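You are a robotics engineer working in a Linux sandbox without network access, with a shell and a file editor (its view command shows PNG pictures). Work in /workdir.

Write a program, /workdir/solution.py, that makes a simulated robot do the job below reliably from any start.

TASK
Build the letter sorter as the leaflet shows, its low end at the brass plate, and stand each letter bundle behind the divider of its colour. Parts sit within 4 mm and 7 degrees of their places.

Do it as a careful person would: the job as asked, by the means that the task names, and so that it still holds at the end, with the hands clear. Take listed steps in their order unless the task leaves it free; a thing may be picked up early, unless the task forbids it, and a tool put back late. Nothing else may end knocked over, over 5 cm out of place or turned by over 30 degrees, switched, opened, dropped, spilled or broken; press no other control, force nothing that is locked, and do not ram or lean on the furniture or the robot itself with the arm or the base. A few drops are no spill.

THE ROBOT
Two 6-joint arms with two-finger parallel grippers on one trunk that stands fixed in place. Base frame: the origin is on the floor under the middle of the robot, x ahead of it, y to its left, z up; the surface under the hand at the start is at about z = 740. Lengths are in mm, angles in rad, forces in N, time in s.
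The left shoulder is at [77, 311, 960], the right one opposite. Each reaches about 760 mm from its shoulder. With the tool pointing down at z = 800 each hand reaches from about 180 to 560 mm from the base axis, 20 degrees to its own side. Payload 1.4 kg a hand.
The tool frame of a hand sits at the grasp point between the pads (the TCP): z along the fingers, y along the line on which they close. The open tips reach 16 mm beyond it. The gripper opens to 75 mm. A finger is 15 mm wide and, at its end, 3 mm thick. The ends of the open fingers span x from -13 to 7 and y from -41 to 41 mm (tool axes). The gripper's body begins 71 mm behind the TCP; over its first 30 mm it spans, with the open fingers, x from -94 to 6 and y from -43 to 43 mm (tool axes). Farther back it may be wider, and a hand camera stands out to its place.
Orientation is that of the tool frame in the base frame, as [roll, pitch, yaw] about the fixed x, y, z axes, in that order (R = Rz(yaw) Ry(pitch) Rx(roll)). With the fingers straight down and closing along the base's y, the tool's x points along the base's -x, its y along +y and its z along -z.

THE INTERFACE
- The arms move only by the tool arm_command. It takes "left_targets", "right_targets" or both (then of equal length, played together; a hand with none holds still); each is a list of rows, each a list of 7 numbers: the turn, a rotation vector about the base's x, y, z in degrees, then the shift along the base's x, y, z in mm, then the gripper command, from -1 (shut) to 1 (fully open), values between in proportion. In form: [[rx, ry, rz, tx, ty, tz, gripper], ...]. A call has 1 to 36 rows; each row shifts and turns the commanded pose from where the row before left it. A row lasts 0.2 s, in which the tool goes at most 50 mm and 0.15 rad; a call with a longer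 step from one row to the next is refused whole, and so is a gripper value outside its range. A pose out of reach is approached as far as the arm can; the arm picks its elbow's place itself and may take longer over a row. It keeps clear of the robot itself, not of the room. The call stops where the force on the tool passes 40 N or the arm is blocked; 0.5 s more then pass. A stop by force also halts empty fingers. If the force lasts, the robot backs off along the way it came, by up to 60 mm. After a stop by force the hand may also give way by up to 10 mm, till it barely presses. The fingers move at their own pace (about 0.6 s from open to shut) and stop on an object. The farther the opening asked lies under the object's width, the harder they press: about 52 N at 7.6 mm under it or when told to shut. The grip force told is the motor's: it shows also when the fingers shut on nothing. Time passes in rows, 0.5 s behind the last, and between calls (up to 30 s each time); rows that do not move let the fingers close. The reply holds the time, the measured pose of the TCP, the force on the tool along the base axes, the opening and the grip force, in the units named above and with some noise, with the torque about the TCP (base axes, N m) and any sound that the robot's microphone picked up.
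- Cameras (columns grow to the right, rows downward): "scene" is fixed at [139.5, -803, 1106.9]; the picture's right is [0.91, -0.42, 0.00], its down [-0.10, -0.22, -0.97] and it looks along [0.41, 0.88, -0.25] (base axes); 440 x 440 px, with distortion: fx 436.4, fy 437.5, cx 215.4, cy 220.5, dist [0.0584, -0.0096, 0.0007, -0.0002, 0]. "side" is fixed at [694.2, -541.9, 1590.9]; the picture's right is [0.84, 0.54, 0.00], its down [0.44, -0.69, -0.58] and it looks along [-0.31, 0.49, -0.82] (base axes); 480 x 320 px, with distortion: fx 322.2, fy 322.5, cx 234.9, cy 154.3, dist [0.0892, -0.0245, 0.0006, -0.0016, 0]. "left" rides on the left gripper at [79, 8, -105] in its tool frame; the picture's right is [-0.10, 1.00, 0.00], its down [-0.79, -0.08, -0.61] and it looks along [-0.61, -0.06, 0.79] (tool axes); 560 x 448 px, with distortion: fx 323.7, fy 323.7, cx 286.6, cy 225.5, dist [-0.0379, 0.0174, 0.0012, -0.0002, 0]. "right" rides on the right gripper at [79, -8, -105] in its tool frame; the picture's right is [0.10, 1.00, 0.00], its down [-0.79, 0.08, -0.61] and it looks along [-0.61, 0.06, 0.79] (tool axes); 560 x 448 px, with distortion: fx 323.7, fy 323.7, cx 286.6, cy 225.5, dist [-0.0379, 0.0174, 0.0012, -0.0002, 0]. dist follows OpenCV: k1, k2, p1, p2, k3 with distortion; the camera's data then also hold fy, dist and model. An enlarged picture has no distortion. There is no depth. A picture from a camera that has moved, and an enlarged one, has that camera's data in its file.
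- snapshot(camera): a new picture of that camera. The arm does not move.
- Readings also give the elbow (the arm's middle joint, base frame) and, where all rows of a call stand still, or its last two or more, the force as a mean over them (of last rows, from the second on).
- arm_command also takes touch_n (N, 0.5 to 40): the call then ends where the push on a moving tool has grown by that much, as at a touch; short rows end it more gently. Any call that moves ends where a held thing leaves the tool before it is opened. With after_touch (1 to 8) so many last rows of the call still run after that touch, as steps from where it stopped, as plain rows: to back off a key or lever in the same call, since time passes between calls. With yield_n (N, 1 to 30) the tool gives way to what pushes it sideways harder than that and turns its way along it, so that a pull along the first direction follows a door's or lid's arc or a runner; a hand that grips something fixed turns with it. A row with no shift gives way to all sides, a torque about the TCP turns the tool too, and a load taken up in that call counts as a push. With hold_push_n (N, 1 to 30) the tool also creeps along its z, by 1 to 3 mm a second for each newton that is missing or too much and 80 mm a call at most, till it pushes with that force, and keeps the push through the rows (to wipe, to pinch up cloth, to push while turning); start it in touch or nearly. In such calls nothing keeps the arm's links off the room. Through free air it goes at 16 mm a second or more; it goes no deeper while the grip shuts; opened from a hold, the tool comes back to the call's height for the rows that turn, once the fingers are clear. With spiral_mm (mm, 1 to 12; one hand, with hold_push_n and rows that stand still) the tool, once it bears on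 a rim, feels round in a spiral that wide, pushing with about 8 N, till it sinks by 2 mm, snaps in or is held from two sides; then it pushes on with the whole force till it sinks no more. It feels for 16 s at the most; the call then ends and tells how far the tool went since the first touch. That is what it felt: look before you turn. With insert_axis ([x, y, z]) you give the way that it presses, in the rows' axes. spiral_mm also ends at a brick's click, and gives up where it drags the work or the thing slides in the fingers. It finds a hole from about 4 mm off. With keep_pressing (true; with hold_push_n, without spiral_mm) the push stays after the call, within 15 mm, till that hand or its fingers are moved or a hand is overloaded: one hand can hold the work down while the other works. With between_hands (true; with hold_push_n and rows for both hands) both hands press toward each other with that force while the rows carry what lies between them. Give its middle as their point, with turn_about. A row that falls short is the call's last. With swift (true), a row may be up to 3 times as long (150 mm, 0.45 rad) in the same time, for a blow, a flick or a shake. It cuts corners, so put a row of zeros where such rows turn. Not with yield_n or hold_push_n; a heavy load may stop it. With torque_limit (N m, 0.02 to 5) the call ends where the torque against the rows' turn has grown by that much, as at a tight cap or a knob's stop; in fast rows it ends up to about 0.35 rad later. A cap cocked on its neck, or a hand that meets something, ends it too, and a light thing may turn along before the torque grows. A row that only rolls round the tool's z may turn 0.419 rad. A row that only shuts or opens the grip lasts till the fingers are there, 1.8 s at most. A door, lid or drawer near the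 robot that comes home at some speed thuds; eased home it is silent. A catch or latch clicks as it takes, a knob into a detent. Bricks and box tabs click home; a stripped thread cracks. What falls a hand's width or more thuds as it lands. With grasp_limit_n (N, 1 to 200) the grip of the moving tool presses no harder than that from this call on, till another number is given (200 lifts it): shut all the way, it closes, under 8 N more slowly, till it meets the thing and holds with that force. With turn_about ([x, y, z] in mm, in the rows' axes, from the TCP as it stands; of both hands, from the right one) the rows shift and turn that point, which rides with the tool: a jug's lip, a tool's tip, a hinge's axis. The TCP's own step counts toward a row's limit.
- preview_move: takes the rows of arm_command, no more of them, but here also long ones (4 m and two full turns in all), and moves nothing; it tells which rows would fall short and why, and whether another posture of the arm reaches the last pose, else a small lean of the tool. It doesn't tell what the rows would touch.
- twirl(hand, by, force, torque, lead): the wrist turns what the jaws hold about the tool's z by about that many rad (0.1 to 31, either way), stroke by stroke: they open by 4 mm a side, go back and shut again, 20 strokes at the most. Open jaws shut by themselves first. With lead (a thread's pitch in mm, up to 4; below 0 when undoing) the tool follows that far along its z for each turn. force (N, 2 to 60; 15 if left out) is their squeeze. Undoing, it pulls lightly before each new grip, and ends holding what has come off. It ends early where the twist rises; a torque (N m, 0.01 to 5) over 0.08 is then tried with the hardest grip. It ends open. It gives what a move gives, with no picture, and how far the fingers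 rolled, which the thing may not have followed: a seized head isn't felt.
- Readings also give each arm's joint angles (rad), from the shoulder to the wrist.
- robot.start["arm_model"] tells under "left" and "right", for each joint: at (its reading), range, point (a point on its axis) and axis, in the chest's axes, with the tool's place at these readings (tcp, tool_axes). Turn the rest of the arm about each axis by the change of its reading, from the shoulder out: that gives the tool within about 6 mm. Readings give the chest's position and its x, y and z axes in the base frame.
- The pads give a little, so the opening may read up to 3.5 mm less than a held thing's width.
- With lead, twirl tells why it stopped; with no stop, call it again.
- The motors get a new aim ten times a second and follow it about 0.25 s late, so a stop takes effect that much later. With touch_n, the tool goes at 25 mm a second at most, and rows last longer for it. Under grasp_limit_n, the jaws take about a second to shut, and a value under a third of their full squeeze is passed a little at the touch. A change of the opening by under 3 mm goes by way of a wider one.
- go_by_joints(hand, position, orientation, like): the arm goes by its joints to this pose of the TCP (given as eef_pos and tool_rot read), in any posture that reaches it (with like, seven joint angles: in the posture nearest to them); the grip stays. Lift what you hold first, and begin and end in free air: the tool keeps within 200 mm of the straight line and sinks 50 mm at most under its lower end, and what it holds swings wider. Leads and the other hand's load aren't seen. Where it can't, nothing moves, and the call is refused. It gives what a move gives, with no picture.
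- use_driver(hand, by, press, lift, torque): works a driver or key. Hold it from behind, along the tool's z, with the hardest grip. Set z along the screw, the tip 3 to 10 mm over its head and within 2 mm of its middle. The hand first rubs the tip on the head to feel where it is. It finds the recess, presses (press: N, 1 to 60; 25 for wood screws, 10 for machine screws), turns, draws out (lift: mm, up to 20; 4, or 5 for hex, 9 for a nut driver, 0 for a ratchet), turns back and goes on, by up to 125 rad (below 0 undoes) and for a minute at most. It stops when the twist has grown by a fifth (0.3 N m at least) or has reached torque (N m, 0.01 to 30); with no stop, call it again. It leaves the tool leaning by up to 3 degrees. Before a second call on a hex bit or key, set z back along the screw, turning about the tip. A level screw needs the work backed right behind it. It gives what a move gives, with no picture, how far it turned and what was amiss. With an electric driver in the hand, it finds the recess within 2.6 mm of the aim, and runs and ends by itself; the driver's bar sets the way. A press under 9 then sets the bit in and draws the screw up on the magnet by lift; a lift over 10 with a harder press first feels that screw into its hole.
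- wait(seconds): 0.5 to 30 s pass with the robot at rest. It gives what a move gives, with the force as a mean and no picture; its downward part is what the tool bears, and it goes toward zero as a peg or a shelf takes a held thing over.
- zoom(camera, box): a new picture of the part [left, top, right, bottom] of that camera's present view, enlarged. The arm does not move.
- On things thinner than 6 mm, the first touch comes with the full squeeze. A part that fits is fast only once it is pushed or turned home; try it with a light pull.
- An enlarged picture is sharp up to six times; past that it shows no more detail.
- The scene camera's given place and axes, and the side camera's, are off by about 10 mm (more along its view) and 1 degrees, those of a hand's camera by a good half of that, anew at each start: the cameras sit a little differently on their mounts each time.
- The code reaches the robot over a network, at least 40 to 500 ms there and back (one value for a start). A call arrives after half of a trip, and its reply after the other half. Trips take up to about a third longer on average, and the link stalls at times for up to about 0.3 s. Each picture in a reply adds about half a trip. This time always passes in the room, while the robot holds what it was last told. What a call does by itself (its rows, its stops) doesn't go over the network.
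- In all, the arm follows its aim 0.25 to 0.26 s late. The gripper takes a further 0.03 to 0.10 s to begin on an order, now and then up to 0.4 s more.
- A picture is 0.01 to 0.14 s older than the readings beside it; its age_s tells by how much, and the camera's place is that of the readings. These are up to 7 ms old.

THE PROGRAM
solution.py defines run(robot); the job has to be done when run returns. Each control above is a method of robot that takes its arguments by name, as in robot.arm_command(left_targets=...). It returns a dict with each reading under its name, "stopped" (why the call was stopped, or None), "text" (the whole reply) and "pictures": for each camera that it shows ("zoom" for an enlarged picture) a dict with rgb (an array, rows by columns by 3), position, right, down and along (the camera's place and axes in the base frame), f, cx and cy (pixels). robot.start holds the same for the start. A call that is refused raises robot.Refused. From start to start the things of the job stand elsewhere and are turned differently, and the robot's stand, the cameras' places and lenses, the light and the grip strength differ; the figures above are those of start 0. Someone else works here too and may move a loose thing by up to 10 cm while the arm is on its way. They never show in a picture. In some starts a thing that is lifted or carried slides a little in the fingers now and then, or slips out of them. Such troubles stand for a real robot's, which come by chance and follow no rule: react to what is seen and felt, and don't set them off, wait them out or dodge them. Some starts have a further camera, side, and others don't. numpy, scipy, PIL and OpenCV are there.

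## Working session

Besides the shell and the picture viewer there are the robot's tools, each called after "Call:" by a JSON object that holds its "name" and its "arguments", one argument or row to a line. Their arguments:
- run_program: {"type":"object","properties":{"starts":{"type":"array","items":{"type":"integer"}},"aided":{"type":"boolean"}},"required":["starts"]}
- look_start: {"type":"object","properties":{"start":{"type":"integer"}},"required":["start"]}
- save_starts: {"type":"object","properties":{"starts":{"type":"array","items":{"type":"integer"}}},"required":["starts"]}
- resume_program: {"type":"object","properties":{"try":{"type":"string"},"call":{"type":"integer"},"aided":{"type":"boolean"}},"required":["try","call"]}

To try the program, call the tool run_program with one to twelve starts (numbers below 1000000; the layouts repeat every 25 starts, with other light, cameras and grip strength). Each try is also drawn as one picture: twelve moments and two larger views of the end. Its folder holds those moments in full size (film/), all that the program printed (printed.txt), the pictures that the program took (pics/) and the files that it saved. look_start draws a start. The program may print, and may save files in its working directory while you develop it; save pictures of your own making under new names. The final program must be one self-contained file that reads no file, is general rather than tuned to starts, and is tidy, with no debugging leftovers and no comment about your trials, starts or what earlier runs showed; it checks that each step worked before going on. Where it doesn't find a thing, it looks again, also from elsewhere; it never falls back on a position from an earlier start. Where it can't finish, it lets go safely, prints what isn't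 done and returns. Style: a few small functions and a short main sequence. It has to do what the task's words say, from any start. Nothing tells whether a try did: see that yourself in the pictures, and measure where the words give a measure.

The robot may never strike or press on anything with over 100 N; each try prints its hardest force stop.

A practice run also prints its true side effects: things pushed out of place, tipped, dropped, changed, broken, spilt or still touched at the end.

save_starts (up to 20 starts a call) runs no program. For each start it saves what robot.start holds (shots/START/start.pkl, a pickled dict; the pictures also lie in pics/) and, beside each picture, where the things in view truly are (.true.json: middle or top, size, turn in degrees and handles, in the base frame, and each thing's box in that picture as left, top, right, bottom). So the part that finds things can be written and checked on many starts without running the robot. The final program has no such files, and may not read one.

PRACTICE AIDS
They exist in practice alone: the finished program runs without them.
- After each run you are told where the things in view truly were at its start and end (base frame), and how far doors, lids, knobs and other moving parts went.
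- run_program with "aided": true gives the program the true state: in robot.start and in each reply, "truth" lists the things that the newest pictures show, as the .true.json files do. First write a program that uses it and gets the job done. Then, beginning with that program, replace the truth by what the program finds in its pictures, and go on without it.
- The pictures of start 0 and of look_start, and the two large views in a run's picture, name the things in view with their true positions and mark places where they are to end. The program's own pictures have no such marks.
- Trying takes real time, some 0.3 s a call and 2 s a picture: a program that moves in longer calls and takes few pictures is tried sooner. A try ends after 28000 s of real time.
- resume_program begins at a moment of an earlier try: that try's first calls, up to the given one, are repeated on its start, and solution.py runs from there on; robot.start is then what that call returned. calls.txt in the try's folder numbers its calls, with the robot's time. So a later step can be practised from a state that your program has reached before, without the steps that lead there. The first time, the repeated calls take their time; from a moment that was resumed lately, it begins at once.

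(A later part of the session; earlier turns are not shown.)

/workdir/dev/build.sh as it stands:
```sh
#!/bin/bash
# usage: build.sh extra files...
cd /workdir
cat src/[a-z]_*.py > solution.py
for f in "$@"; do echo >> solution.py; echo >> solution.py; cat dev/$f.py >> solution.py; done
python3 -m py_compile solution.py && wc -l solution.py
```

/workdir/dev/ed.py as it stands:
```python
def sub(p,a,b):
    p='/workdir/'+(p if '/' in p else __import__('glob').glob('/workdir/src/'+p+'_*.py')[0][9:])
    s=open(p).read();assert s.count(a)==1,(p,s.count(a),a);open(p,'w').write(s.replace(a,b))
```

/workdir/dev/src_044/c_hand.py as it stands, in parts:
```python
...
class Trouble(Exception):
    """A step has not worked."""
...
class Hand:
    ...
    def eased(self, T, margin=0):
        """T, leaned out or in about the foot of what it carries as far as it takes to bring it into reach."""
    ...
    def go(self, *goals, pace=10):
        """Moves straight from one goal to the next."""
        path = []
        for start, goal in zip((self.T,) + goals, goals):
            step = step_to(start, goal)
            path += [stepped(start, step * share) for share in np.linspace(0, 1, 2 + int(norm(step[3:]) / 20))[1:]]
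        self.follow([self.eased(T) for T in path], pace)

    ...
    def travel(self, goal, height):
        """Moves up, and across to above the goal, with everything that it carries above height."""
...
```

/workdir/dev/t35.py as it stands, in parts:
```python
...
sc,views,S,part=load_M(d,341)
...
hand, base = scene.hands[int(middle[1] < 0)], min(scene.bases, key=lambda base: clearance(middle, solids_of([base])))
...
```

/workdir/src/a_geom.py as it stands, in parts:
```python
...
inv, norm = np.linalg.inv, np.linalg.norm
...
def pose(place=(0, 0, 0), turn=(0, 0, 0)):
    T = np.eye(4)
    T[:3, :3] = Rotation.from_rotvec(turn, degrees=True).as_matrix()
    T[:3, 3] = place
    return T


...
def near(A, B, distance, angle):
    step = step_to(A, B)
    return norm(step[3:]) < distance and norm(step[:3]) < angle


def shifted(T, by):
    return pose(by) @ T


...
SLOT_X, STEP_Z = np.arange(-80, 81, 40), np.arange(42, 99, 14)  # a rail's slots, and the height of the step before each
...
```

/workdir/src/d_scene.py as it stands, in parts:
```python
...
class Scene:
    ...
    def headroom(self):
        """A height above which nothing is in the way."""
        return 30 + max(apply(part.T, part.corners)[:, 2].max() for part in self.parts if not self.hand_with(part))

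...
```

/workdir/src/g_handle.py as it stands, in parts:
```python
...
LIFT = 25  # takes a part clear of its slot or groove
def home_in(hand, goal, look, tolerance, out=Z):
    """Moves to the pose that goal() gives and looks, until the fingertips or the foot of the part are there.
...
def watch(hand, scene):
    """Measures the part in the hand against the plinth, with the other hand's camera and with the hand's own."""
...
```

```bash
cd /workdir; cat dev/lg.sh; for s in 4; do grep -n "build\|!!\|STOPPED" runs/049_start$s/log.txt | head -30; done; awk '/build green divider/{p=1} p{print; n++} n>70{exit}' runs/049_start4/log.txt | cut -c1-190
```

```text
#!/bin/bash
# usage: lg.sh rundir from to
awk -v a=$2 -v b=$3 '($1>=a && $1<=b)' /workdir/runs/$1/log.txt | grep -v -e ' sight ' -e '!! build' -e '!! retr' -e '!! take_l' -e recover -e ' build' -e locate -e 'make_out 3' -e 'slide None' -e '!! follow' -e STOPPED | cut -c1-170 | awk '!(/follow/ && /F \[ *-?[0-4] -?[0-4] -?[0-4]\]/)'
22: 17   30  build first rail
105: 82  148  build second rail
134:106  186  build black divider
169:136  226  build blue divider
201:163  267  build red divider
236:193  308  build green divider
273:227  350    STOPPED stopped in row 9 (left hand): the force on the tool passed its limit at 44 N (the readings are from after the stop); the commanded pose is now the measured one t: 349.8 | left_eef_pos: [311.8, -16.8, 852.4] | left_tool_rot: [3.142, -0.056, 1.468] | left_ft_force: [-0.4, 0.2, 0.8] | left_ft_torque: [0.03, -0.01, 0.01] | left_gripper_width: 3.0 | left_gripper_force: 55.2 |
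274:227  350    !! follow the left hand was stopped in row 9 (left hand): the force on the tool passed its limit at 44 N (the readings are from after the stop)
275:227  350    !! put the left hand was stopped in row 9 (left hand): the force on the tool passed its limit at 44 N (the readings are from after the stop)
276:227  350   !! build the left hand was stopped in row 9 (left hand): the force on the tool passed its limit at 44 N (the readings are from after the stop)
278:227  350  build green divider
292:237  363   !! build the green divider has not stayed in its place
294:237  363  build green divider
302:241  378    !! take the green divider is not where it should be
303:241  378   !! build the green divider is not where it should be
305:241  378  build green divider
315:249  400      !! make_out the green divider cannot be found
316:249  400     !! locate the green divider cannot be found
317:249  400    !! retrieve the green divider cannot be found
318:249  400   !! build the green divider cannot be found
320:249  400  build green divider
330:257  421      !! make_out the green divider cannot be found
331:257  421     !! locate the green divider cannot be found
332:257  421    !! retrieve the green divider cannot be found
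333:257  421   !! build the green divider cannot be found
335:257  421  build green divider
345:265  440      !! make_out the green divider cannot be found
346:265  440     !! locate the green divider cannot be found
347:265  440    !! retrieve the green divider cannot be found
348:265  440   !! build the green divider cannot be found
193  308  build green divider
194  313   follow l 14 -> [443.8 191.2 961.6] lag [-0.1 -0.2 -0.2 -1 -0.2 0.5] F [0 0 -1]
195  316   follow r 8 -> [205.1 -250.8 994.5] lag [-0.1 -0.3 0 0.6 0.4 -0.2] F [0 1 -0]
195  316   take left green divider x 0 lean 0
196  316    sight l board 0.90 (9 6 9) e [-1.2 0.3 -0.3 1.9 0.5 -1.1] err [3.4 2.3] -0.5
197  319    follow l 6 -> [442.3 192.4 870.9] lag [0 0.2 0 0.1 -0.2 -3.1] F [0 0 1]
198  319    sight l board 0.82 (7 8 9) e [-1.1 0.1 -0.3 2.2 0.6 -0.8] err [3.8 3.3] -0.4
199  322    follow l 4 -> [442.6 192.7 806.5] lag [0 0.4 -0.1 0.3 -0.2 -1.6] F [0 0 0]
200  323    grip l 0 -> 3.0
200  323   take width 3.0 off [-0.2 0.1 0 -1.4 0.4 1.6]
201  325   follow l 2 -> [442.7 193.1 830.3] lag [-0.1 0.3 0 0.2 -0.6 -0.4] F [0 0 -0]
202  325   sight r plinth 0.87 (9 8 8 6 8 8) e [-0.7 -1.6 -0.4 0.3 -0.1 2.1] err [2.6 4.2] 0.2
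202  325   put green divider
203  330    follow l 21 -> [310.5 -8.1 1014.6] lag [0.1 0 0.1 -0.1 0.8 -1.2] F [1 -2 0]
204  330    sight r plinth 0.89 (9 8 9 5 9 9) e [-0.8 -1.6 -0.4 0.3 -0.1 2.7] err [2.8 4.1] 0.2
205  330    watch 0.96 0.92 off [7.8 -9.3 -0.3 2 -1 183.2] hold [0.1 -0.9 0.1 1.6 0.2 -5.1] err [-1.6 0.7 0.2] yaw 0.0 tilt 12
206  335    follow l 7 -> [315.6 -14.2 896.8] lag [-0.1 0.3 0 0.2 -1.2 -0.3] F [0 -2 0]
207  335    sight r plinth 0.91 (9 7 8 8 9 9) e [-0.8 -1.6 -0.4 0.3 -0.1 2.7] err [2.8 4.2] 0.3
208  335    watch 0.93 0.93 off [0.2 0 0.5 -2.4 -0.8 64.5] hold [0.3 -0.8 0.1 0.2 0.4 -5.7] err [-1.9 0.5 -0.5] yaw -0.5 tilt 0
209  337    follow l 2 -> [316.6 -16.2 877.2] lag [-0.1 0.5 -0.2 -0.2 -1.6 -0.9] F [-1 0 -0]
210  337    sight r plinth 0.91 (9 7 8 8 9 9) e [-0.8 -1.6 -0.4 0.3 -0.1 2.7] err [2.7 4.1] 0.3
211  337    watch 0.91 0.92 off [0.3 -0.1 0.3 -1.7 0.4 45.1] hold [0.4 -0.9 0.1 -0.4 0.6 -6] err [-2.2 0.5 -0.9] yaw 0.3 tilt 0
212  339    follow l 2 -> [316.4 -17.7 877.9] lag [0.1 0.5 0 -0.8 -1.5 -1.9] F [-1 -1 -1]
213  339    sight r plinth 0.91 (9 7 8 8 9 9) e [-0.8 -1.6 -0.4 0.3 -0.1 2.7] err [2.7 4.1] 0.3
214  339    watch 0.91 0.91 off [0 -0.1 0 -0.4 -0.4 45.5] hold [0.5 -0.9 0.1 -0.7 0.7 -6.1] err [-3 0.8 -0.5] yaw -0.0 tilt 0
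215  341    follow l 3 -> [315.5 -17 851.7] lag [0 0.4 0.2 -0.1 -2.2 -1.1] F [-1 0 2]
216  341    sight r plinth 0.91 (9 7 8 8 9 9) e [-0.8 -1.6 -0.4 0.3 -0.1 2.8] err [2.8 3.9] 0.3
217  341    watch 0.90 0.91 off [-0.3 0.2 -0.2 -2.1 -2.7 19.3] hold [0.7 -1.1 0 -2.3 0.9 -6.6] err [-3.7 0.8 -1.7] yaw -0.2 tilt 0
218  343    follow l 2 -> [315.8 -18.8 852.4] lag [-0.5 0 0 0.3 -3.3 -1.4] F [0 -1 1]
219  343    sight r plinth 0.92 (9 8 8 8 9 9) e [-0.8 -1.6 -0.4 0.3 -0.1 2.7] err [2.8 3.8] 0.3
220  343    watch 0.91 0.91 off [-0.3 0.7 0.1 -2.2 -2.1 19.5] hold [0.8 -1 0 -2.8 1 -6.8] err [-4.4 1.3 -1.5] yaw 0.1 tilt 1
221  345    follow l 2 -> [315.9 -20.3 856.2] lag [-0.5 0.5 0 0.2 -3.1 -4.7] F [0 -1 10]
222  345    sight r plinth 0.90 (9 8 8 8 9 9) e [-0.9 -1.6 -0.4 0.3 -0.1 2.9] err [2.8 4] 0.3
223  345    watch 0.89 0.90 off [0.4 0 0 0.6 -0.8 24.4] hold [0.7 -1 0.1 -2.4 0.9 -6.7] err [-3.9 0.9 -1.6] yaw 0.0 tilt 0
224  347    follow l 2 -> [316.1 -19.5 856.1] lag [-0.5 0.9 0.1 -0.1 -3.4 -8.1] F [0 -2 14]
225  347    sight r plinth 0.91 (9 8 8 8 9 9) e [-0.9 -1.6 -0.4 0.3 -0.1 2.9] err [2.9 4] 0.3
226  347    watch 0.91 0.90 off [0.5 -0.1 -0.1 0.1 -1 24.1] hold [0.7 -1.1 0.1 -2.7 0.9 -6.8] err [-3.7 1.7 -1.9] yaw -0.1 tilt 1
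227  350    STOPPED stopped in row 9 (left hand): the force on the tool passed its limit at 44 N (the readings are from after the stop); the commanded pose is now the measured one t: 349.8 |
227  350    !! follow the left hand was stopped in row 9 (left hand): the force on the tool passed its limit at 44 N (the readings are from after the stop)
227  350    !! put the left hand was stopped in row 9 (left hand): the force on the tool passed its limit at 44 N (the readings are from after the stop)
227  350   !! build the left hand was stopped in row 9 (left hand): the force on the tool passed its limit at 44 N (the readings are from after the stop)
227  350  recover
227  350  build green divider
227  350   plinth_slide None
228  354   follow r 3 -> [205.3 -250.3 994.3] lag [0.3 0 -0.1 0.4 -0.7 0.3] F [0 0 -0]
229  354   sight r plinth 0.85 (8 7 8 6 8 9) e [-0.8 -1.5 -0.4 0.3 -0.1 2.7] err [4.2 2.3] -0.0
229  354   put green divider
230  354    sight r plinth 0.92 (9 8 8 8 9 9) e [-0.9 -1.6 -0.4 0.3 -0.2 2.5] err [4.2 2.6] 0.0
231  354    watch 0.91 0.91 off [-0.3 0.8 -0.1 -4.4 -3.5 15.8] hold [0.8 -1.4 0 -2.6 1 -6.8] err [-3.6 1.3 -2.2] yaw -0.1 tilt 1
232  358    follow l 2 -> [314.5 -14.5 839.5] lag [-0.4 0.3 0 0.9 -2.5 -15.3] F [0 -4 29]
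233  358    sight r plinth 0.92 (9 7 8 9 9 9) e [-0.9 -1.5 -0.4 0.3 -0.2 2.7] err [4.4 2.7] 0.0
234  358    watch 0.91 0.91 off [0.2 0.1 0 -5.5 -3 11.6] hold [0.7 -2.3 0.1 -2 0.9 -7.3] err [-4.2 1.5 -2.4] yaw -0.0 tilt 0
234  358    let_go
235  361     grip l 16.0 -> 16.0
236  363     follow l 4 -> [317.9 -19.8 898.1] lag [0.1 -0.1 0.1 -0.9 1 3.6] F [0 0 1]
237  363   sight r plinth 0.65 (5 5 6 9 9 9 0) e [-0.9 -1.5 -0.4 0.3 -0.2 2.6] err [3.9 2.7] 0.0
237  363   !! build the green divider has not stayed in its place
237  363  recover
237  363  build green divider
237  363   plinth_slide None
238  371   SOUND heard: thud
238  371   follow r 14 -> [347.2 -329.4 1057.8] lag [-0.5 0.3 -0.2 -0.3 -0.4 -0.2] F [0 0 0]
239  373   follow l 9 -> [314.4 6.5 964.4] lag [0 -0.3 0.1 -0.2 1.5 3.1] F [0 0 0]
240  378   follow r 17 -> [266.7 -270.1 993.2] lag [0.2 0.1 0.5 -0.3 0 0.6] F [0 -1 -0]
240  378   take left green divider x -22 lean 0
241  378    sight l plinth 0.79 (8 8 7 9 8 9 0) e [-0.6 1 -0.2 5.1 -0.9 -1.5] err [7 1.1] 0.0
241  378    !! take the green divider is not where it should be
241  378   !! build the green divider is not where it should be
241  378  recover
241  378  build green divider
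241  378   retrieve
```

```bash
cd /workdir; awk '/put green divider/{p=1} p{print; n++} n>75{exit}' runs/049_start10/log.txt | grep -v " sight " | cut -c1-170
```

```text
197  302   put green divider
198  308    follow l 23 -> [294.6 9 1010.8] lag [0.2 -0.3 0.7 -0.3 0.9 0.4] F [1 -1 0]
200  308    watch 0.90 0.88 off [5.8 -4.1 -1 -3.3 1.7 182.8] hold [-0.2 0.3 -0.3 -1 0.2 0.6] err [-4.2 1.5 -0.5] yaw -0.2 tilt 7
201  312    follow l 7 -> [296.2 5.4 891.7] lag [0.3 0.5 -0.2 0.1 -1.2 -0.8] F [0 0 0]
203  312    watch 0.90 0.90 off [0.7 0.2 0.4 -1.2 -1.3 65.8] hold [-0.1 0.5 -0.3 -1.3 0.3 0.1] err [-2.1 0.7 -0.2] yaw 0.4 tilt 1
204  314    follow l 3 -> [296 4.1 871.6] lag [0.1 0.5 -0.1 0.4 -1.4 -1.3] F [0 0 0]
206  314    watch 0.92 0.89 off [-0.1 -0.2 0 -1 -1.1 44.8] hold [-0.1 0.2 -0.4 -2 0.3 -0.4] err [-3.3 1.3 -1.2] yaw -0.0 tilt 0
207  316    follow l 3 -> [297.1 2.4 846.1] lag [0.1 0.7 0 -0.9 -1 -0.7] F [1 0 0]
209  316    watch 0.95 0.90 off [0.2 0.2 0 -2.7 0.8 18.7] hold [0.1 0.2 -0.5 -4.1 0.5 -1.4] err [-4.3 1 -2.3] yaw -0.0 tilt 0
210  318    follow l 2 -> [297.1 -1 847.4] lag [0.2 1 0.2 -2.1 0.8 -0.5] F [1 0 0]
212  318    watch 0.95 0.89 off [0.5 -0.1 -0.1 0.2 0.9 19] hold [0.2 0.2 -0.4 -5 0.7 -2] err [-5.8 1.1 -3] yaw -0.1 tilt 1
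213  320    follow l 2 -> [294.8 1 850.8] lag [0.2 0.8 0 -1 -0.4 -3.2] F [2 -1 8]
215  320    watch 0.94 0.90 off [-0.3 0 0.2 -1.5 -2.9 23.2] hold [0.1 0.1 -0.4 -5.7 0.6 -2] err [-6.1 1.2 -2.8] yaw 0.2 tilt 0
216  322    follow l 2 -> [294.7 0.2 851] lag [0 0.7 -0.2 -0.1 -1.4 -5.9] F [1 -1 11]
218  322    watch 0.94 0.89 off [-0.2 -0.1 0.1 -0.4 -3 23.2] hold [0.1 -0.1 -0.4 -5.5 0.5 -2] err [-6 0.8 -2.8] yaw 0.1 tilt 0
219  324    follow l 2 -> [294.7 0.5 850.6] lag [-0.2 0.5 -0.2 0.8 -2.5 -8.3] F [0 -1 18]
221  324    watch 0.93 0.89 off [-0.3 0 0.1 -1 -3 23] hold [0 -0.1 -0.4 -5.6 0.4 -2.1] err [-6.4 1 -3] yaw 0.1 tilt 0
222  326    follow l 2 -> [294.6 1 850.7] lag [-0.7 0.5 -0.4 1.7 -4.5 -10.6] F [0 0 20]
224  326    watch 0.93 0.89 off [0 0 0.1 -1.9 -2.8 22.9] hold [-0.1 -0.6 -0.4 -5.4 0.4 -2.2] err [-6.4 1.1 -3.1] yaw 0.1 tilt 0
225  328    follow l 2 -> [294.8 1.6 850.4] lag [-1.4 0.4 -0.4 2 -7.3 -12.6] F [-2 -1 25]
227  328    watch 0.93 0.88 off [-0.2 0 0 -2.2 -2.6 22.6] hold [-0.2 -1.2 -0.4 -5 0.3 -2.4] err [-6.7 1.5 -3.4] yaw 0.0 tilt 0
227  328    !! put the left hand does not settle where it should
227  328   !! build the left hand does not settle where it should
227  328  recover
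227  328  build green divider
227  328   plinth_slide None
228  333   follow r 3 -> [196.4 -243.6 997.4] lag [0.2 0.1 -0.2 -0.4 -0.5 -0.6] F [0 1 0]
229  333   put green divider
231  333    watch 0.93 0.88 off [0 0 0 -2.3 -2.2 22.8] hold [-0.1 -1.3 -0.4 -4.8 0.4 -2.3] err [-6.8 1.7 -3.2] yaw 0.0 tilt 0
232  336    follow l 4 -> [297.9 -7.6 881.3] lag [-0.1 0.5 -0.1 -0.4 -1.2 -1] F [0 0 -0]
234  336    watch 0.93 0.88 off [0 -1.5 -0.4 8.3 2.1 50.9] hold [-0.1 -1.2 -0.2 -2.5 0.4 -1.1] err [-5.6 1.2 -2.2] yaw 0.6 tilt 1
235  338    follow l 3 -> [296.9 1.3 891.2] lag [0.1 0.3 0 -0.8 -1.7 0.3] F [-1 1 -1]
237  338    watch 0.89 0.88 off [-0.2 -0.5 -0.2 1.1 -0.5 63.9] hold [-0.1 -1.3 -0.3 -1.5 0.3 -0.8] err [-4.4 1.3 -2.1] yaw -0.2 tilt 0
238  341    follow l 2 -> [296 1.9 872.7] lag [0.4 0.3 -0.2 0 -1.7 -0.4] F [0 0 -0]
240  341    watch 0.94 0.90 off [-0.1 -0.3 0.4 0.3 -1.4 46.2] hold [-0.1 -1.4 -0.3 -1.3 0.2 -0.6] err [-4.1 0.6 -1.8] yaw 0.4 tilt 0
241  343    follow l 3 -> [296.7 -0.1 847.4] lag [0.6 0.5 -0.2 -0.2 0.3 -1.2] F [-1 1 0]
243  343    watch 0.93 0.89 off [0.4 -0.1 0 0.1 0.9 20] hold [0.1 -1.7 -0.4 -3 0.5 -1.6] err [-4.9 1.4 -2] yaw 0.0 tilt 1
244  345    follow l 2 -> [297.5 1.3 847.6] lag [0.1 0.6 -0.2 -1.4 -1.3 -0.9] F [-1 1 -0]
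246  345    watch 0.94 0.90 off [0.1 0.7 0.1 -3.3 0.5 19.3] hold [0.1 -1.6 -0.4 -3.8 0.6 -2.3] err [-5.6 1.6 -2.7] yaw 0.1 tilt 1
247  346    follow l 2 -> [295.9 -0.7 851] lag [0.1 0.5 -0.3 -1.2 -1.4 -3.6] F [1 -1 8]
249  346    watch 0.94 0.90 off [-0.1 -0.2 -0.1 -0.5 -1.6 22.5] hold [0.1 -1.6 -0.4 -4.8 0.5 -2.7] err [-6.9 1 -3.5] yaw -0.1 tilt 0
250  349    follow l 3 -> [294 4.9 842.3] lag [-1.4 0.7 -0.3 2.9 -8.8 -20.2] F [-3 -4 38]
252  349    watch 0.95 0.80 off [0.7 0.3 -0.1 -6.1 -0.5 19] hold [0.5 -4.5 -0.3 -5.3 1.6 1] err [-10.2 1.8 -7] yaw -0.1 tilt 1
253  352    follow l 1 -> [298.1 0.9 843.1] lag [0.5 0.8 0.1 -1.3 1.5 0.2] F [1 -1 -1]
254  354    follow l 3 -> [297.1 -1.2 867.6] lag [0 0.6 0.1 -0.8 -1 0.8] F [0 -1 -0]
256  354    watch 0.96 0.87 off [-0.9 1.3 0.2 -5.7 -2.8 37] hold [0.3 -2.2 -0.4 -5.1 0.8 -2.7] err [-7 1.3 -3] yaw 0.2 tilt 2
256  354    !! put the green divider has not gone in
256  354   !! build the green divider has not gone in
256  354  recover
256  354  build green divider
256  354   plinth_slide None
257  359   follow r 3 -> [216.3 -241.4 994.5] lag [-0.2 0 0.1 0.7 0.1 1.2] F [0 2 -1]
258  359   put green divider
260  359    watch 0.92 0.90 off [-0.8 0.9 0 -4.2 -2.7 37.2] hold [0.1 -2.3 -0.3 -3 0.5 -2.7] err [-6.8 1 -3.8] yaw -0.0 tilt 2
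```

```bash
cd /workdir; awk '/put red bundle/{p=1} p{print; n++} n>85{exit}' runs/049_start7/log.txt | grep -v " sight \|!! build\|recover\|slide None" | cut -c1-150; echo; grep -n -B8 "end of its reach" runs/049_start8/log.txt | head -14 | cut -c1-260
```

```text
273  414   put red bundle
274  420    follow r 24 -> [424.4 -19.3 1021.3] lag [0.1 -0.4 -0.2 1.8 -0.1 0.9] F [0 0 -1]
276  420    watch 0.95 0.91 off [-0.8 -0.7 0.1 5.9 3 109.6] hold [0.1 -0.2 -0.5 -1.5 -0.3 -0.3] err [0.3 0.1 0.6] yaw 0.1 tilt 1
277  422    follow r 3 -> [426.5 -21.9 990.6] lag [0.1 0.1 0.2 -1 1.2 -0.8] F [2 1 -2]
279  422    watch 0.94 0.90 off [0.9 -0.6 -0.1 2.1 0.5 81.8] hold [0.3 -1 0.1 -2.6 -0.7 -0.9] err [-0.5 -1.5 0.8] yaw -0.1 tilt 1
280  426    follow r 5 -> [427.6 -24 925.4] lag [0.2 0.4 0.5 -1 2.1 -2.1] F [0 1 0]
282  426    watch 0.94 0.85 off [0.2 0 0.2 -0.1 -0.8 15.3] hold [0.1 -0.4 0.4 -5.5 -0.3 0] err [-0.3 -1 1.3] yaw 0.2 tilt 0
283  428    follow r 1 -> [426.7 -22.6 910.2] lag [-0.7 0.5 0.4 -0.7 -0.5 -5.9] F [-1 0 6]
285  428    watch 0.94 0.85 off [0 0.8 0.1 -3.2 0.3 1.8] hold [0.1 -0.4 0.3 -5.4 -0.1 0.2] err [0.3 -1.6 0.8] yaw 1.1 tilt 1
286  430    follow r 1 -> [427.6 -23.7 912.8] lag [-0.3 0 0 -0.8 0.4 -1.3] F [1 2 -2]
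287  432    follow r 3 -> [426.2 -26.5 937.3] lag [0 0.1 0.2 -0.7 1.3 0.6] F [1 0 -2]
289  432    watch 0.95 0.87 off [0.1 -0.1 -0.7 2.7 -0.7 26.4] hold [0.2 -0.5 0.7 -2.3 -0.6 -0.3] err [-0.5 -2.1 0.4] yaw 0.3 tilt 0
289  432    !! put the red bundle has not gone in
289  432  build red bundle
290  437   follow l 5 -> [285.6 162.1 1012.7] lag [0.2 0.4 0.2 -0.8 0.8 -0.6] F [0 0 -1]
291  437   put red bundle
293  437    watch 0.91 0.88 off [0 -0.1 -0.4 2.4 -0.3 26.6] hold [0.2 -0.4 0.7 -0.9 -0.7 -0.4] err [0.1 -1.6 0.6] yaw 0.6 tilt 0
294  441    follow r 5 -> [429.8 -21.6 989.9] lag [0.2 0.3 0.3 -1.1 2.2 0.1] F [1 0 -1]
296  441    watch 0.96 0.93 off [0.3 -0.1 -0.5 1.7 2.6 80.2] hold [0.2 -0.7 0.1 -0.4 0.1 -0.8] err [0.6 -0.8 0.2] yaw 0.5 tilt 0
297  443    follow r 2 -> [429 -20.5 991.5] lag [0 0.2 0.4 -1.5 1.7 -1] F [1 1 -1]
299  443    watch 0.95 0.95 off [0 0.3 -0.3 -0.2 1.9 81.2] hold [0.3 -0.8 0 -0.1 0.3 -0.9] err [1 -0.1 0.2] yaw 0.7 tilt 0
300  446    follow r 5 -> [426.9 -20 925.1] lag [-0.3 0.5 0.5 -0.5 1.3 -1.6] F [0 0 -0]
302  446    watch 0.92 0.89 off [-0.1 0.1 0.2 -1 -0.7 15.2] hold [0.1 -0.2 0.2 0.7 -0.3 -0.5] err [-0.1 -0.6 0.2] yaw 0.2 tilt 0
303  448    follow r 2 -> [428.5 -19 924.1] lag [0 0.4 0.4 -0.5 1.1 -1.8] F [0 0 0]
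305  448    watch 0.94 0.89 off [0 -0.3 0.1 0.1 0.5 14.1] hold [0.1 -0.2 0.3 0.7 -0.4 -0.5] err [0.7 -0.5 0.1] yaw 0.1 tilt 0
306  450    follow r 1 -> [430.1 -17.5 909.8] lag [-0.7 0.3 0.6 -1.9 -0.4 -4.9] F [-2 -1 6]
308  450    watch 0.95 0.90 off [-0.1 0.8 0.1 -3.6 1.1 1.1] hold [0.1 -0.2 0.3 0.7 -0.3 -0.4] err [0.9 -0.6 0.1] yaw 0.1 tilt 1
309  452    follow r 1 -> [430 -17.6 912.7] lag [-0.2 0.2 0.2 -1.3 0.5 -1.2] F [1 0 1]
310  455    follow r 3 -> [428.2 -19.8 936.8] lag [0 0.3 0.2 -1.5 0.7 1.1] F [1 0 -2]
312  455    watch 0.92 0.89 off [0.1 -0.3 -0.3 2 1 25.4] hold [0.2 -0.3 0.3 0.8 -0.2 -0.5] err [0.6 -0.3 0.4] yaw 0.7 tilt 0
312  455    !! put the red bundle has not gone in
312  455  build red bundle
313  459   follow l 4 -> [256.7 193.1 1016.6] lag [-0.1 0.3 -0.5 -1 0.4 -0.3] F [1 0 1]
314  459   put red bundle
316  459    watch 0.94 0.89 off [0.2 -0.4 -0.3 1.8 1.3 25.8] hold [0.2 -0.4 0.2 0.9 -0.2 -0.6] err [0.5 -1 -0.2] yaw 0.7 tilt 0
317  463    follow r 5 -> [425.5 -22 991] lag [0.1 0.3 0.2 -1.3 1.3 -0.2] F [-2 -1 -2]
319  463    watch 0.96 0.94 off [0.1 0.1 -0.2 1 -0.4 80.9] hold [0.2 -0.7 0 1.4 0.3 -1] err [0.8 0.4 -0.1] yaw -0.2 tilt 0
320  466    follow r 5 -> [424.5 -20.8 925.3] lag [0 0.3 0.3 -0.8 1.3 -1.1] F [-1 0 -1]
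322  466    watch 0.94 0.89 off [0 -0.1 -0.1 -0.1 -1.8 15.7] hold [0.1 -0.4 0.2 0.8 -0.2 -0.6] err [0.5 -0.8 0.7] yaw -0.1 tilt 0
323  469    follow r 1 -> [426.2 -18.9 910.4] lag [-0.6 0.3 0.6 -1.5 -1.1 -4.5] F [-1 -1 7]
325  469    watch 0.94 0.89 off [0 0.8 0.1 -3.6 -0.8 1.1] hold [0.2 -0.3 0.3 0.9 -0.2 -0.5] err [0.7 -0.6 0.1] yaw 0.1 tilt 1
326  471    follow r 1 -> [426.7 -19 912.1] lag [-0.2 0 0.2 -1.5 0 -0.5] F [1 0 3]
327  473    follow r 3 -> [424.8 -22.1 936.9] lag [-0.3 0.3 0.6 -1.4 0.5 1] F [0 0 -1]
329  473    watch 0.94 0.89 off [0.2 0 -0.4 0.7 -2 25.8] hold [0.2 -0.4 0.4 0.9 -0.3 -0.6] err [0.3 -0.3 -0.2] yaw 0.6 tilt 0
329  473    !! put the red bundle has not gone in
329  473  build red bundle
330  478   follow l 5 -> [281.1 165 1070.8] lag [0 -0.2 0.3 1.4 -0.2 0.8] F [-1 0 -2]
331  478   put red bundle
333  478    watch 0.93 0.89 off [0.2 0.2 -0.4 0.6 -2 26.2] hold [0.1 -0.2 0.3 0.8 -0.3 -0.4] err [0.4 -1.2 0.2] yaw 0.6 tilt 0
334  482    follow r 5 -> [426.3 -21.2 991.5] lag [0 0.2 0.3 -1.7 2.2 -1.2] F [1 0 -1]
336  482    watch 0.95 0.95 off [0.2 -0.4 0.2 0.9 0.1 82.1] hold [0.2 -0.4 0.1 0.9 0.1 -0.6] err [0.4 -0.1 0.1] yaw 0.2 tilt 0
337  485    follow r 5 -> [425.8 -18.6 924] lag [0.3 0.5 0 -1.3 1.7 -1] F [0 1 0]
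339  485    watch 0.95 0.91 off [-0.1 -0.2 0.3 0.6 -0.2 13.9] hold [0.1 -0.2 0.2 0.7 -0.3 -0.4] err [0.3 -1.2 -0.1] yaw 0.3 tilt 0
340  487    follow r 1 -> [426.4 -17.1 910] lag [-0.5 0.4 0 -1.6 -0.2 -4.4] F [0 0 5]

82- 63  111    follow l 2 -> [592.1 293.5 878.3] lag [0.5 7.5 0.5 -30.6 2.3 -4.8] F [-4 0 -2]
83- 64  111    sight l board 0.85 (8 8 8 9 7 7 7 4) e [1.1 2.6 -1.5 -1.4 2.6 -5.9] err [3.3 3.7] 0.9
84- 65  113    follow l 2 -> [568.9 294.1 871.7] lag [0.4 6.6 0.4 -24.5 2.5 -1.3] F [-3 0 -2]
85- 66  113    sight l board 0.86 (8 9 8 8 9 8 7 8) e [0.9 2.7 -1.5 -1.5 2.4 -4.1] err [1 3.2] 1.0
86- 67  114    follow l 2 -> [575.9 293.5 873.8] lag [0.7 7.6 0.1 -27.6 2.5 -0.7] F [-4 0 -2]
87- 68  114    sight l board 0.84 (8 9 8 8 7 8 7 8) e [1 2.6 -1.5 -1.4 2.5 -5.1] err [1.8 3.1] 0.9
88- 69  115    TEXT left hand out of reach, approached as far as the arm can: row 1 (row 1: joint 4 at its end (1 is at the shoulder); short by 12.0 mm and 0.017 rad) [[0.04, 1.05, 0.0, 0.62, 1.41, 1.38, -1.7], [0.09, -0.73, 0.0, 2.32, 1.05, 1.0, -0.65]]
89- 70  116    follow l 1 -> [579.1 292.2 862.9] lag [0.2 1 0 -2.1 1.3 11.1] F [1 0 -0]
90: 70  116    !! follow the left arm has come to the end of its reach
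91: 70  116    !! take the left arm has come to the end of its reach
92: 70  116   !! build the left arm has come to the end of its reach
```

```bash
cd /workdir; cat src/d_scene.py src/c_hand.py
```

```text
# ---------------------------------------------------------------- the scene

# For each kind of thing: how far under its top it is gripped, how wide the fingers stand around it when they take it
# and when they let go, and the heights above its place at which it is lined up, each with the miss that is allowed.
KINDS = {'rail': (32, 24, 18, ((45, 4), (20, 1.4))), 'divider': (32, 22, 16, ((65, 4), (45, 1.8), (20, 1.4))),
         'bundle': (14, 40, 26, ((80, 2.5), (14, 1.5))), 'plinth': (-4, 52, 50, ()), 'holder': (0, 0, 0, ())}
PINCH_WIDTH = {'rail': 56, 'divider': 26.4, 'plinth': 42.4}  # a rail's second step, the tab beside a notch, a groove's wall
PINCHES = {'rail': [((-60, 0, 28), 0)], 'divider': [((x, 0, 1), 90) for x in (-66.8, 66.8)]}  # place and turn


class Thing:
    """A base, or a part that belongs at the pose place on the plinth.

    A part stands in a base at the pose seat. With no base it is in a hand, or it has fallen.
    """

    def __init__(self, name, shape, base=None, seat=np.eye(4), place=None):
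        self.name, self.shape, self.base, self.seat, self.place = name, shape, base, seat, place
        self.T, self.dragged, self.kind = on_table(5000, 0, 0) @ seat, np.zeros(6), name.split()[-1]
        self.share = 0  # of its edges, in the last view that it was fitted to
        self.slot, self.fallen = seat, False  # its seat in its holder, and whether it has yet to be got hold of again
        self.depth, self.wide, self.release, self.hovers = KINDS[self.kind]
        low, high = shape.boxes[:, 0].min(0), shape.boxes[:, 1].max(0)
        self.size, self.middle = high - low, (high + low) / 2
        self.corners = low + self.size * np.indices((2, 2, 2)).reshape(3, -1).T

    def upright(self):
        """Its pose without the play that it has in its base."""
        return self.base.T @ self.seat if self.base else self.T

    def opening(self):
        """How wide the fingers stand as they come down around it."""
        return self.release if self.base and self.base.kind == 'plinth' else self.wide

    def width(self, grip):
        """How far apart it keeps the fingers: by its thickness, or where they pinch it across its edges."""
        return self.size[1] if abs(grip[1, 1]) > .5 else PINCH_WIDTH[self.kind]


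def solids_of(things):
    return [(thing.shape, thing.T) for thing in things]


class Scene:
    """The hands, the three bases, and the parts in the order in which they are put in."""

    def __init__(self, robot):
        self.hands = [Hand(robot, 'left'), Hand(robot, 'right')]
        self.plinth = Thing('plinth', base_shape(190, 212, 24, (-50, 50), [3.6] * 2, 189.2, X))
        boards = Thing('board holder', base_shape(206, 255.4, 22, BOARD_SLOTS, [2.8] * 5 + [3.7] * 2, 191, Y))
        letters = Thing('letter holder', base_shape(164, 224, 26, LETTER_SLOTS, [12.6] * 4, 147, Y))
        self.holders, self.bases, self.parts = [boards, letters], [boards, letters, self.plinth], []
        self.front = self.arranged = None  # the table's near edge, and where the plinth was last found to stand well
        self.troubles, self.random = 0, np.random.default_rng(0)
        for name, slot, side in (('first rail', 6, -1), ('second rail', 5, 1)):
            seat, place = pose((0, BOARD_SLOTS[slot], SLOT_FLOOR)), pose((50 * side, 0, GROOVE_FLOOR), 90 * Z)
            self.parts.append(Thing(name, rail_shape(), boards, seat, place))
        for colour in DIVIDER_ORDER:
            i, seat = LEAFLET.index(colour), pose((0, BOARD_SLOTS[BOARD_KIT.index(colour)], SLOT_FLOOR))
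            place = pose((0, SLOT_X[i], GROOVE_FLOOR + STEP_Z[i] - 26))
            self.parts.append(Thing(f'{colour} divider', divider_shape(colour), boards, seat, place))
        for colour in BUNDLE_ORDER:
            i, seat = LEAFLET.index(colour), pose((0, LETTER_SLOTS[LETTER_KIT.index(colour)], SLOT_FLOOR))
            place = pose((0, SLOT_X[i] + 20, GROOVE_FLOOR + STEP_Z[i + 1]))
            self.parts.append(Thing(f'{colour} bundle', bundle_shape(colour), letters, seat, place))
        self.things = self.bases + self.parts

    def group(self, base):
        return [base] + [part for part in self.parts if part.base is base]

    def move(self, base, T):
        change = T @ inv(base.T)
        for thing in self.group(base):
            thing.T = change @ thing.T

    def headroom(self):
        """A height above which nothing is in the way."""
        return 30 + max(apply(part.T, part.corners)[:, 2].max() for part in self.parts if not self.hand_with(part))

    def table(self):
        shape = Shape()
        shape.box((self.front, -700, TABLE - 30), (690, 700, TABLE))
        return shape, np.eye(4)

    def shuffled(self, cost, spread):
        """Costs of choices, with some chance in them for each trouble in a row, so that a retry goes another way."""
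        return cost + self.troubles * spread * self.random.random(len(cost))

    def leeway(self):
        """By how much (mm) a gap may be tighter than it should be, since the attempts with ample room have failed."""
        return min(self.troubles, 2.5)

    def hand_with(self, part):
        return next((hand for hand in self.hands if hand.part is part), None)

    def hand_for(self, part):
        return self.hand_with(part) or self.hands[part.kind == 'bundle']

    def holder_of(self, part):
        return self.holders[part.kind == 'bundle']

    def other(self, hand):
        return self.hands[hand is self.hands[0]]


# ---------------------------------------------------------------- the hands

DOWN = pose(turn=180 * Y)  # fingers down, camera toward the robot
UPPER_ARM, FOREARM = 264, 252.2
WRIST = np.array([-44, 0, -166.3, 1])  # in the tool frame
BETWEEN_PADS = np.array([0, 1, 0, 1, 0, 1])  # the part of a step, in the tool's axes, that closing does not undo
HAND_CORNERS = np.array([(x, y, z) for x, z in ((0, 16), (-94, -58), (95, -90)) for y in (-40, 40)])


class Trouble(Exception):
    """A step has not worked."""


def posture(shoulder, T):
    """How far (mm) tool poses lie within an arm's reach, and the swing, pitch, lean and roll (degrees) that they take."""
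    wrist = (T @ WRIST)[..., :3] - shoulder
    swing = np.arctan2(wrist[..., 1], wrist[..., 0])
    cos, sin = np.cos(swing)[..., None], np.sin(swing)[..., None]
    x, y, up = (T[..., i, :3] * (-1, 1, -1) for i in range(3))
    ahead, aside = cos * x + sin * y, cos * y - sin * x
    pitch, roll = np.arctan2(ahead[..., 2], up[..., 2]), np.arctan2(aside[..., 0], aside[..., 1])
    out, high = norm(wrist[..., :2], axis=-1) + 74 * np.sin(pitch) - 20, wrist[..., 2] + 74 * np.cos(pitch)
    span = np.hypot(out, high)
    elbow = np.arccos(np.clip((span ** 2 - UPPER_ARM ** 2 - FOREARM ** 2) / (2 * UPPER_ARM * FOREARM), -1, 1))
    lift = np.arctan2(out, high) - np.arctan2(FOREARM * np.sin(elbow), UPPER_ARM + FOREARM * np.cos(elbow))
    bend = pitch + 2.9 - lift - elbow
    margins = [511 - span, span - 200, out - 60, 200 * (1.46 - abs(bend))]
    return np.min(margins, axis=0), np.degrees([swing, pitch, -np.arcsin(aside[..., 2].clip(-1, 1)), roll])


class Hand:
    """One arm. Its tool is told to be at aim and read to be at read; the pictures show it at T."""

    def __init__(self, robot, name):
        self.robot, self.name, self.side = robot, name, 1 if name == 'left' else -1
        self.shoulder = np.array([60, 300 * self.side, 960])
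        self.error, self.balance, self.opening = np.zeros(6), np.ones(3), 75
        self.part = self.hold = None  # what it carries, and that thing's pose in the tool frame
        self.note(robot.start)
        self.aim, self.lens = self.read, robot.start['pictures'][name]
        self.given_mount = self.mount = inv(self.read) @ camera_pose(self.lens)

    @property
    def T(self):
        return stepped(self.read, self.error)

    def note(self, reply):
        self.read = pose(reply[f'{self.name}_eef_pos'])
        self.read[:3, :3] = Rotation.from_euler('xyz', reply[f'{self.name}_tool_rot']).as_matrix()
        self.width, self.force = reply[f'{self.name}_gripper_width'], reply[f'{self.name}_ft_force']
        self.shape = hand_shape(self.width)
        self.carry_along()

    def seen_from(self, view):
        self.error = step_to(self.read, view.T @ inv(self.mount))
        self.carry_along()

    def carry_along(self):
        if self.part:
            self.part.T = self.T @ self.hold

    def posture(self, T):
        return posture(self.shoulder, stepped(T, -self.error))

    def reach(self, T):
        """How far tool poses lie within the arm's reach and the wrist's range, and keep the wrist off the trunk."""
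        margin, (_, _, lean, roll) = self.posture(T)
        return np.min([margin, 7 * (113 - abs(roll)), 7 * (70 - abs(lean)), (T @ WRIST)[..., 0] - 145], axis=0)

    def outline(self):
        """The points of the tool frame that may hang lowest."""
        return np.r_[HAND_CORNERS, apply(self.hold, self.part.corners)] if self.part else HAND_CORNERS

    def eased(self, T, margin=0):
        """T, leaned out or in about the foot of what it carries as far as it takes to bring it into reach."""
        foot, outline = apply(T, self.hold[:3, 3] if self.part else 16 * Z), self.outline()
        axis, floor = unit(np.cross(foot - self.shoulder, Z)), apply(T, outline)[:, 2].min()
        trials = []
        for lean in sorted(np.r_[-20:6:.5, 6:60:2], key=abs):
            leaned = pose(foot, axis * lean) @ shifted(T, -foot)
            trials.append(shifted(leaned, Z * (floor - apply(leaned, outline)[:, 2].min())))
            if self.posture(trials[-1])[0] > margin:
                break
        return trials[self.posture(np.array(trials))[0].argmax()]

    def command(self, steps):
        rows = [[*map(float, step), self.opening / 37.5 - 1] for step in steps]
        try:
            reply = self.robot.arm_command(**{f'{self.name}_targets': rows})
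        except self.robot.Refused as refusal:
            raise Trouble(f'a move of the {self.name} hand was refused: {refusal}')
        self.note(reply)
        if reply['stopped']:
            self.aim = self.read
            raise Trouble(f'the {self.name} hand was {reply["stopped"].split(";")[0]}')
        short = re.search(rf'{self.name} hand out of reach.*?row (\d+)', reply['text'])
        for step in steps[:short and int(short[1])]:
            self.aim = stepped(self.aim, step)
        if short:
            self.relax(pace=30)
            raise Trouble(f'the {self.name} arm has come to the end of its reach')

    def follow(self, poses, pace):
        """Moves by the steps from one pose to the next, at pace (mm a row)."""
        steps, readings = [], [stepped(T, -self.error) for T in poses]
        for step in map(step_to, [self.read] + readings, readings):
            count = int(np.ceil(max(norm(step[3:]), 4 * norm(step[:3]), .1) / pace))
            steps += [step / count] * count
        for chunk in np.array_split(steps + [np.zeros(6)], len(steps) // 36 + 1):
            self.command(chunk)

    def relax(self, pace=8):
        """Takes the aim back to where the tool is, so that the soft joints no longer pull."""
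        self.follow([stepped(stepped(self.read, step_to(self.aim, self.read)), self.error)], pace)

    def go(self, *goals, pace=10):
        """Moves straight from one goal to the next."""
        path = []
        for start, goal in zip((self.T,) + goals, goals):
            step = step_to(start, goal)
            path += [stepped(start, step * share) for share in np.linspace(0, 1, 2 + int(norm(step[3:]) / 20))[1:]]
        self.follow([self.eased(T) for T in path], pace)

    def raised(self, T, height):
        return shifted(T, Z * max(0, height - apply(T, self.outline())[:, 2].min()))

    def travel(self, goal, height):
        """Moves up, and across to above the goal, with everything that it carries above height."""
        rise = self.raised(self.T, height)[2, 3] - self.T[2, 3]
        path = [shifted(self.T, Z * up) for up in np.linspace(0, rise, 1 + int(np.ceil(rise / 20)))]
        start, end = (np.r_[T[:3, 3], posture(self.shoulder, T)[1]] for T in (self.T, goal))
        count = 2 + int(max(norm((end - start)[:3]), 4 * norm((end - start)[3:])) / 26)
        for *place, swing, pitch, lean, roll in np.linspace(start, end, count):
            T = pose(place, swing * Z) @ pose(turn=pitch * Y) @ pose(turn=lean * X) @ pose(turn=roll * Z) @ DOWN
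            path.append(self.raised(T, height))
        path = [self.eased(T, margin=min(index, 8)) for index, T in enumerate(path)]
        self.follow(path, pace=30)
        if not near(self.T, path[-1], 20, 6):
            self.relax()
            raise Trouble(f'the {self.name} hand has been held up on its way')
        self.aim = self.read

    def grip(self, opening):
        """Opens or shuts the fingers and returns how wide they then stand."""
        self.opening = opening
        self.command(np.zeros((3, 6)))
        return self.width

    def look(self, focus=None):
        """A view through the hand's camera, enlarged on the points in focus."""
        whole = View(self.lens, self.T @ self.mount)
        box = np.array([(0, 0), whole.size])
        if focus is not None:
            pixels = whole.project(focus)
            box = np.clip([pixels.min(0) - 15, pixels.max(0) + 15], [[0], [80]], whole.size - [[80], [0]])
        picture = self.robot.zoom(camera=self.name, box=box.ravel().tolist())['pictures']['zoom']
        self.read = camera_pose(picture) @ inv(self.given_mount)
        return View(picture, self.T @ self.mount, self.balance, [(self.shape, inv(self.mount))])

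    def aimed(self, eye, target):
        """The tool pose with the camera at eye that shows the target in the open, beyond the fingertips."""
        along = unit(np.subtract(target, eye))
        right = unit(np.cross(Z, along))
        camera = pose(eye)
        camera[:3, :3] = np.c_[right, np.cross(along, right), along]
        return camera @ pose(turn=-17 * X) @ inv(self.mount)
```

```bash
cd /workdir/dev; cat > e43.py <<'EOF'
from ed import sub
sub('d',"'divider': (32, 22, 16, ((65, 4), (45, 1.8), (20, 1.4))),","'divider': (32, 22, 16, ((65, 4), (45, 1.4))),")
sub('g','''    part = hand.part
    # A divider with a higher step behind its slot comes down clear of that step, and then slides in along it.
    guided = part.kind == 'divider' and part.place[1, 3] < SLOT_X[-1]

    def above(up, behind=0):
        return scene.plinth.T @ pose((0, behind * guided, up)) @ goal @ inv(hand.hold)

    if not near(hand.eased(above(0)), above(0), 60, 12):
        raise Trouble(f'the place of the {part.name} is out of reach')
    for up, tolerance in part.hovers:
        home_in(hand, lambda: above(up, -1.5), lambda: watch(hand, scene), tolerance)
    hand.go(*[above(up, 2)] * bool(guided), above(-3, 1), pace=5)
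''','''    part = hand.part

    def above(up):
        return shifted(scene.plinth.T @ goal @ inv(hand.hold), up * Z)

    if not near(hand.eased(above(0)), above(0), 60, 12):
        raise Trouble(f'the place of the {part.name} is out of reach')
    for up, tolerance in part.hovers:
        home_in(hand, lambda: above(up), lambda: watch(hand, scene), tolerance)
    hand.go(above(-3), pace=5)
''')
sub('g','''    if not near(hand.T, shifted(tool, LIFT * Z), 30, 15):
        hand.travel(tool, scene.headroom())
''','''    if near(hand.T, shifted(tool, LIFT * Z), 30, 15):
        hand.go(shifted(hand.T, max(0, (tool - hand.T)[2, 3] + LIFT) * Z), pace=5)
    else:
        hand.travel(tool, scene.headroom())
''')
EOF
python3 e43.py; cd ..; dev/build.sh dbg
for s in 1 2; do awk '/put second rail/{p=1} p{print; n++} n>24{exit}' runs/049_start$s/log.txt | grep -v " sight \|!! build\|recover\|slide None" | cut -c1-150; echo; done; grep -n "does not settle" runs/049_start6/log.txt | head -2; grep -n "^ *[0-9]* *[0-9]*  build" runs/049_start6/log.txt | head -12
```

```text
1919 solution.py
128  238   put second rail
129  246    follow l 33 -> [469 -38.7 953.4] lag [-0.2 0.2 0.4 0.6 0.6 0.4] F [3 -2 1]
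131  246    watch 0.88 0.89 off [-3.4 -6.9 1.1 2.5 -10.3 138.6] hold [0.2 -4.7 0.3 6.2 -0.2 -7.2] err [-0.4 -0.4 0.2] yaw -0.7 tilt 8
132  250    follow l 7 -> [472.9 -41.7 863.5] lag [-0.1 0.2 -0.2 -0.3 -0.9 0.3] F [1 0 0]
134  250    watch 0.92 0.92 off [0 -0.3 -0.3 2.4 0.1 42.9] hold [0.4 -4.7 0.4 6.7 0 -7.5] err [-0.3 -0.2 -0.1] yaw -0.3 tilt 0
135  252    follow l 3 -> [471.6 -43.4 839.4] lag [-0.2 -0.1 -0.2 0.2 0.4 -0.5] F [-1 2 0]
137  252    watch 0.91 0.91 off [-0.1 0.3 0 0.6 -0.9 20.9] hold [0.4 -5 0.4 6.2 -0.1 -8.1] err [-0.3 -0.5 -0.1] yaw -1.0 tilt 0
138  254    follow l 2 -> [474.7 -41.4 828.9] lag [0.3 0.6 -0.1 -1.8 -0.3 -13.3] F [-2 2 18]
140  254    watch 0.90 0.93 off [-0.4 -0.1 -0.1 1.8 -1.8 13.8] hold [0.7 -4.3 0.6 5 0.1 -7.1] err [-0.7 -0.6 -0.2] yaw -0.1 tilt 1
141  256    follow l 1 -> [475.5 -43.9 835.6] lag [0.1 0.2 0 -0.5 0.6 -2.9] F [0 0 1]
142  258    follow l 3 -> [473.3 -40.4 857.2] lag [-0.3 -0.2 0 0.2 -0.8 0.8] F [0 -1 -0]
144  258    watch 0.87 0.90 off [0.7 0.8 0 -1.5 3.3 35.4] hold [0.6 -3.8 0.5 5.2 0.1 -6.4] err [-0.7 -0.3 0.4] yaw -1.0 tilt 1
144  258    !! put the second rail has not gone in
144  258  build second rail
145  264   follow r 3 -> [257.6 -247.5 990.7] lag [-0.3 0 -0.1 0.2 0.9 -0.9] F [0 0 0]
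146  264   put second rail

181  362   put second rail
182  370    follow l 32 -> [486.8 -71.4 970.6] lag [-0.3 -0.2 0.2 0 -0.2 1.6] F [-1 0 0]
184  370    watch 0.86 0.88 off [-9.5 -10.2 -0.8 -2.1 4.1 147.2] hold [0.4 -0.3 0 1.6 0.2 -2.3] err [-0.2 0.4 0.7] yaw 0.0 tilt 14
185  375    follow l 8 -> [493.7 -80 874.5] lag [0 0.1 -0.2 0.5 -0.7 -1.5] F [2 -2 -1]
187  375    watch 0.89 0.91 off [-3.8 -4 0 -0.4 0.6 50.6] hold [0.4 -0.6 0.1 1.2 0.3 -1.5] err [-0.8 1.2 0.4] yaw 0.1 tilt 6
188  378    follow l 3 -> [496 -84 846] lag [0 0.2 -0.1 0.6 0.6 -3] F [2 -1 0]
190  378    watch 0.91 0.92 off [-3 -2.9 0 0.8 -0.7 26.3] hold [0.5 -0.6 0.2 1.2 0.4 -1.6] err [-0.9 1.3 0.2] yaw 0.1 tilt 4
191  382    follow l 2 -> [498 -84.6 828] lag [1.1 0.5 -0.1 -1 1.8 -10.5] F [-1 2 8]
193  382    watch 0.91 0.92 off [-3.7 -0.2 0 1.4 -1.4 13.7] hold [0.5 2.2 0.2 -2.2 0.5 2.1] err [-0.8 1.3 -0.4] yaw 0.0 tilt 4
194  384    follow l 1 -> [501.2 -83 831.9] lag [0.2 0.1 0 -0.5 0 -1.9] F [0 0 -0]
195  387    follow l 3 -> [496.9 -83.2 863.8] lag [0.2 0.1 -0.2 -0.1 0.2 -1.7] F [1 -1 0]
197  387    watch 0.91 0.91 off [-2.2 -2 0.3 -0.4 0.4 43] hold [0.6 2.3 0.2 -2 0.5 1.8] err [-1.3 0.9 -0] yaw 0.3 tilt 3
197  387    !! put the second rail has not gone in
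197  387  build second rail
198  394   follow r 4 -> [245.1 -272.9 1015.2] lag [-0.1 0.6 -0.7 -1 -0.8 0.2] F [0 -1 -0]
199  394   put second rail

276:229  329    !! put the left hand does not settle where it should
277:229  329   !! build the left hand does not settle where it should
22: 17   26  build first rail
100: 77  133  build second rail
129:101  169  build black divider
163:130  207  build blue divider
198:160  245  build red divider
233:190  287  build green divider
279:229  329  build green divider
305:251  350  build yellow divider
371:306  432  build red bundle
403:333  476  build blue bundle
435:360  513  build green bundle
467:387  556  build yellow bundle
```

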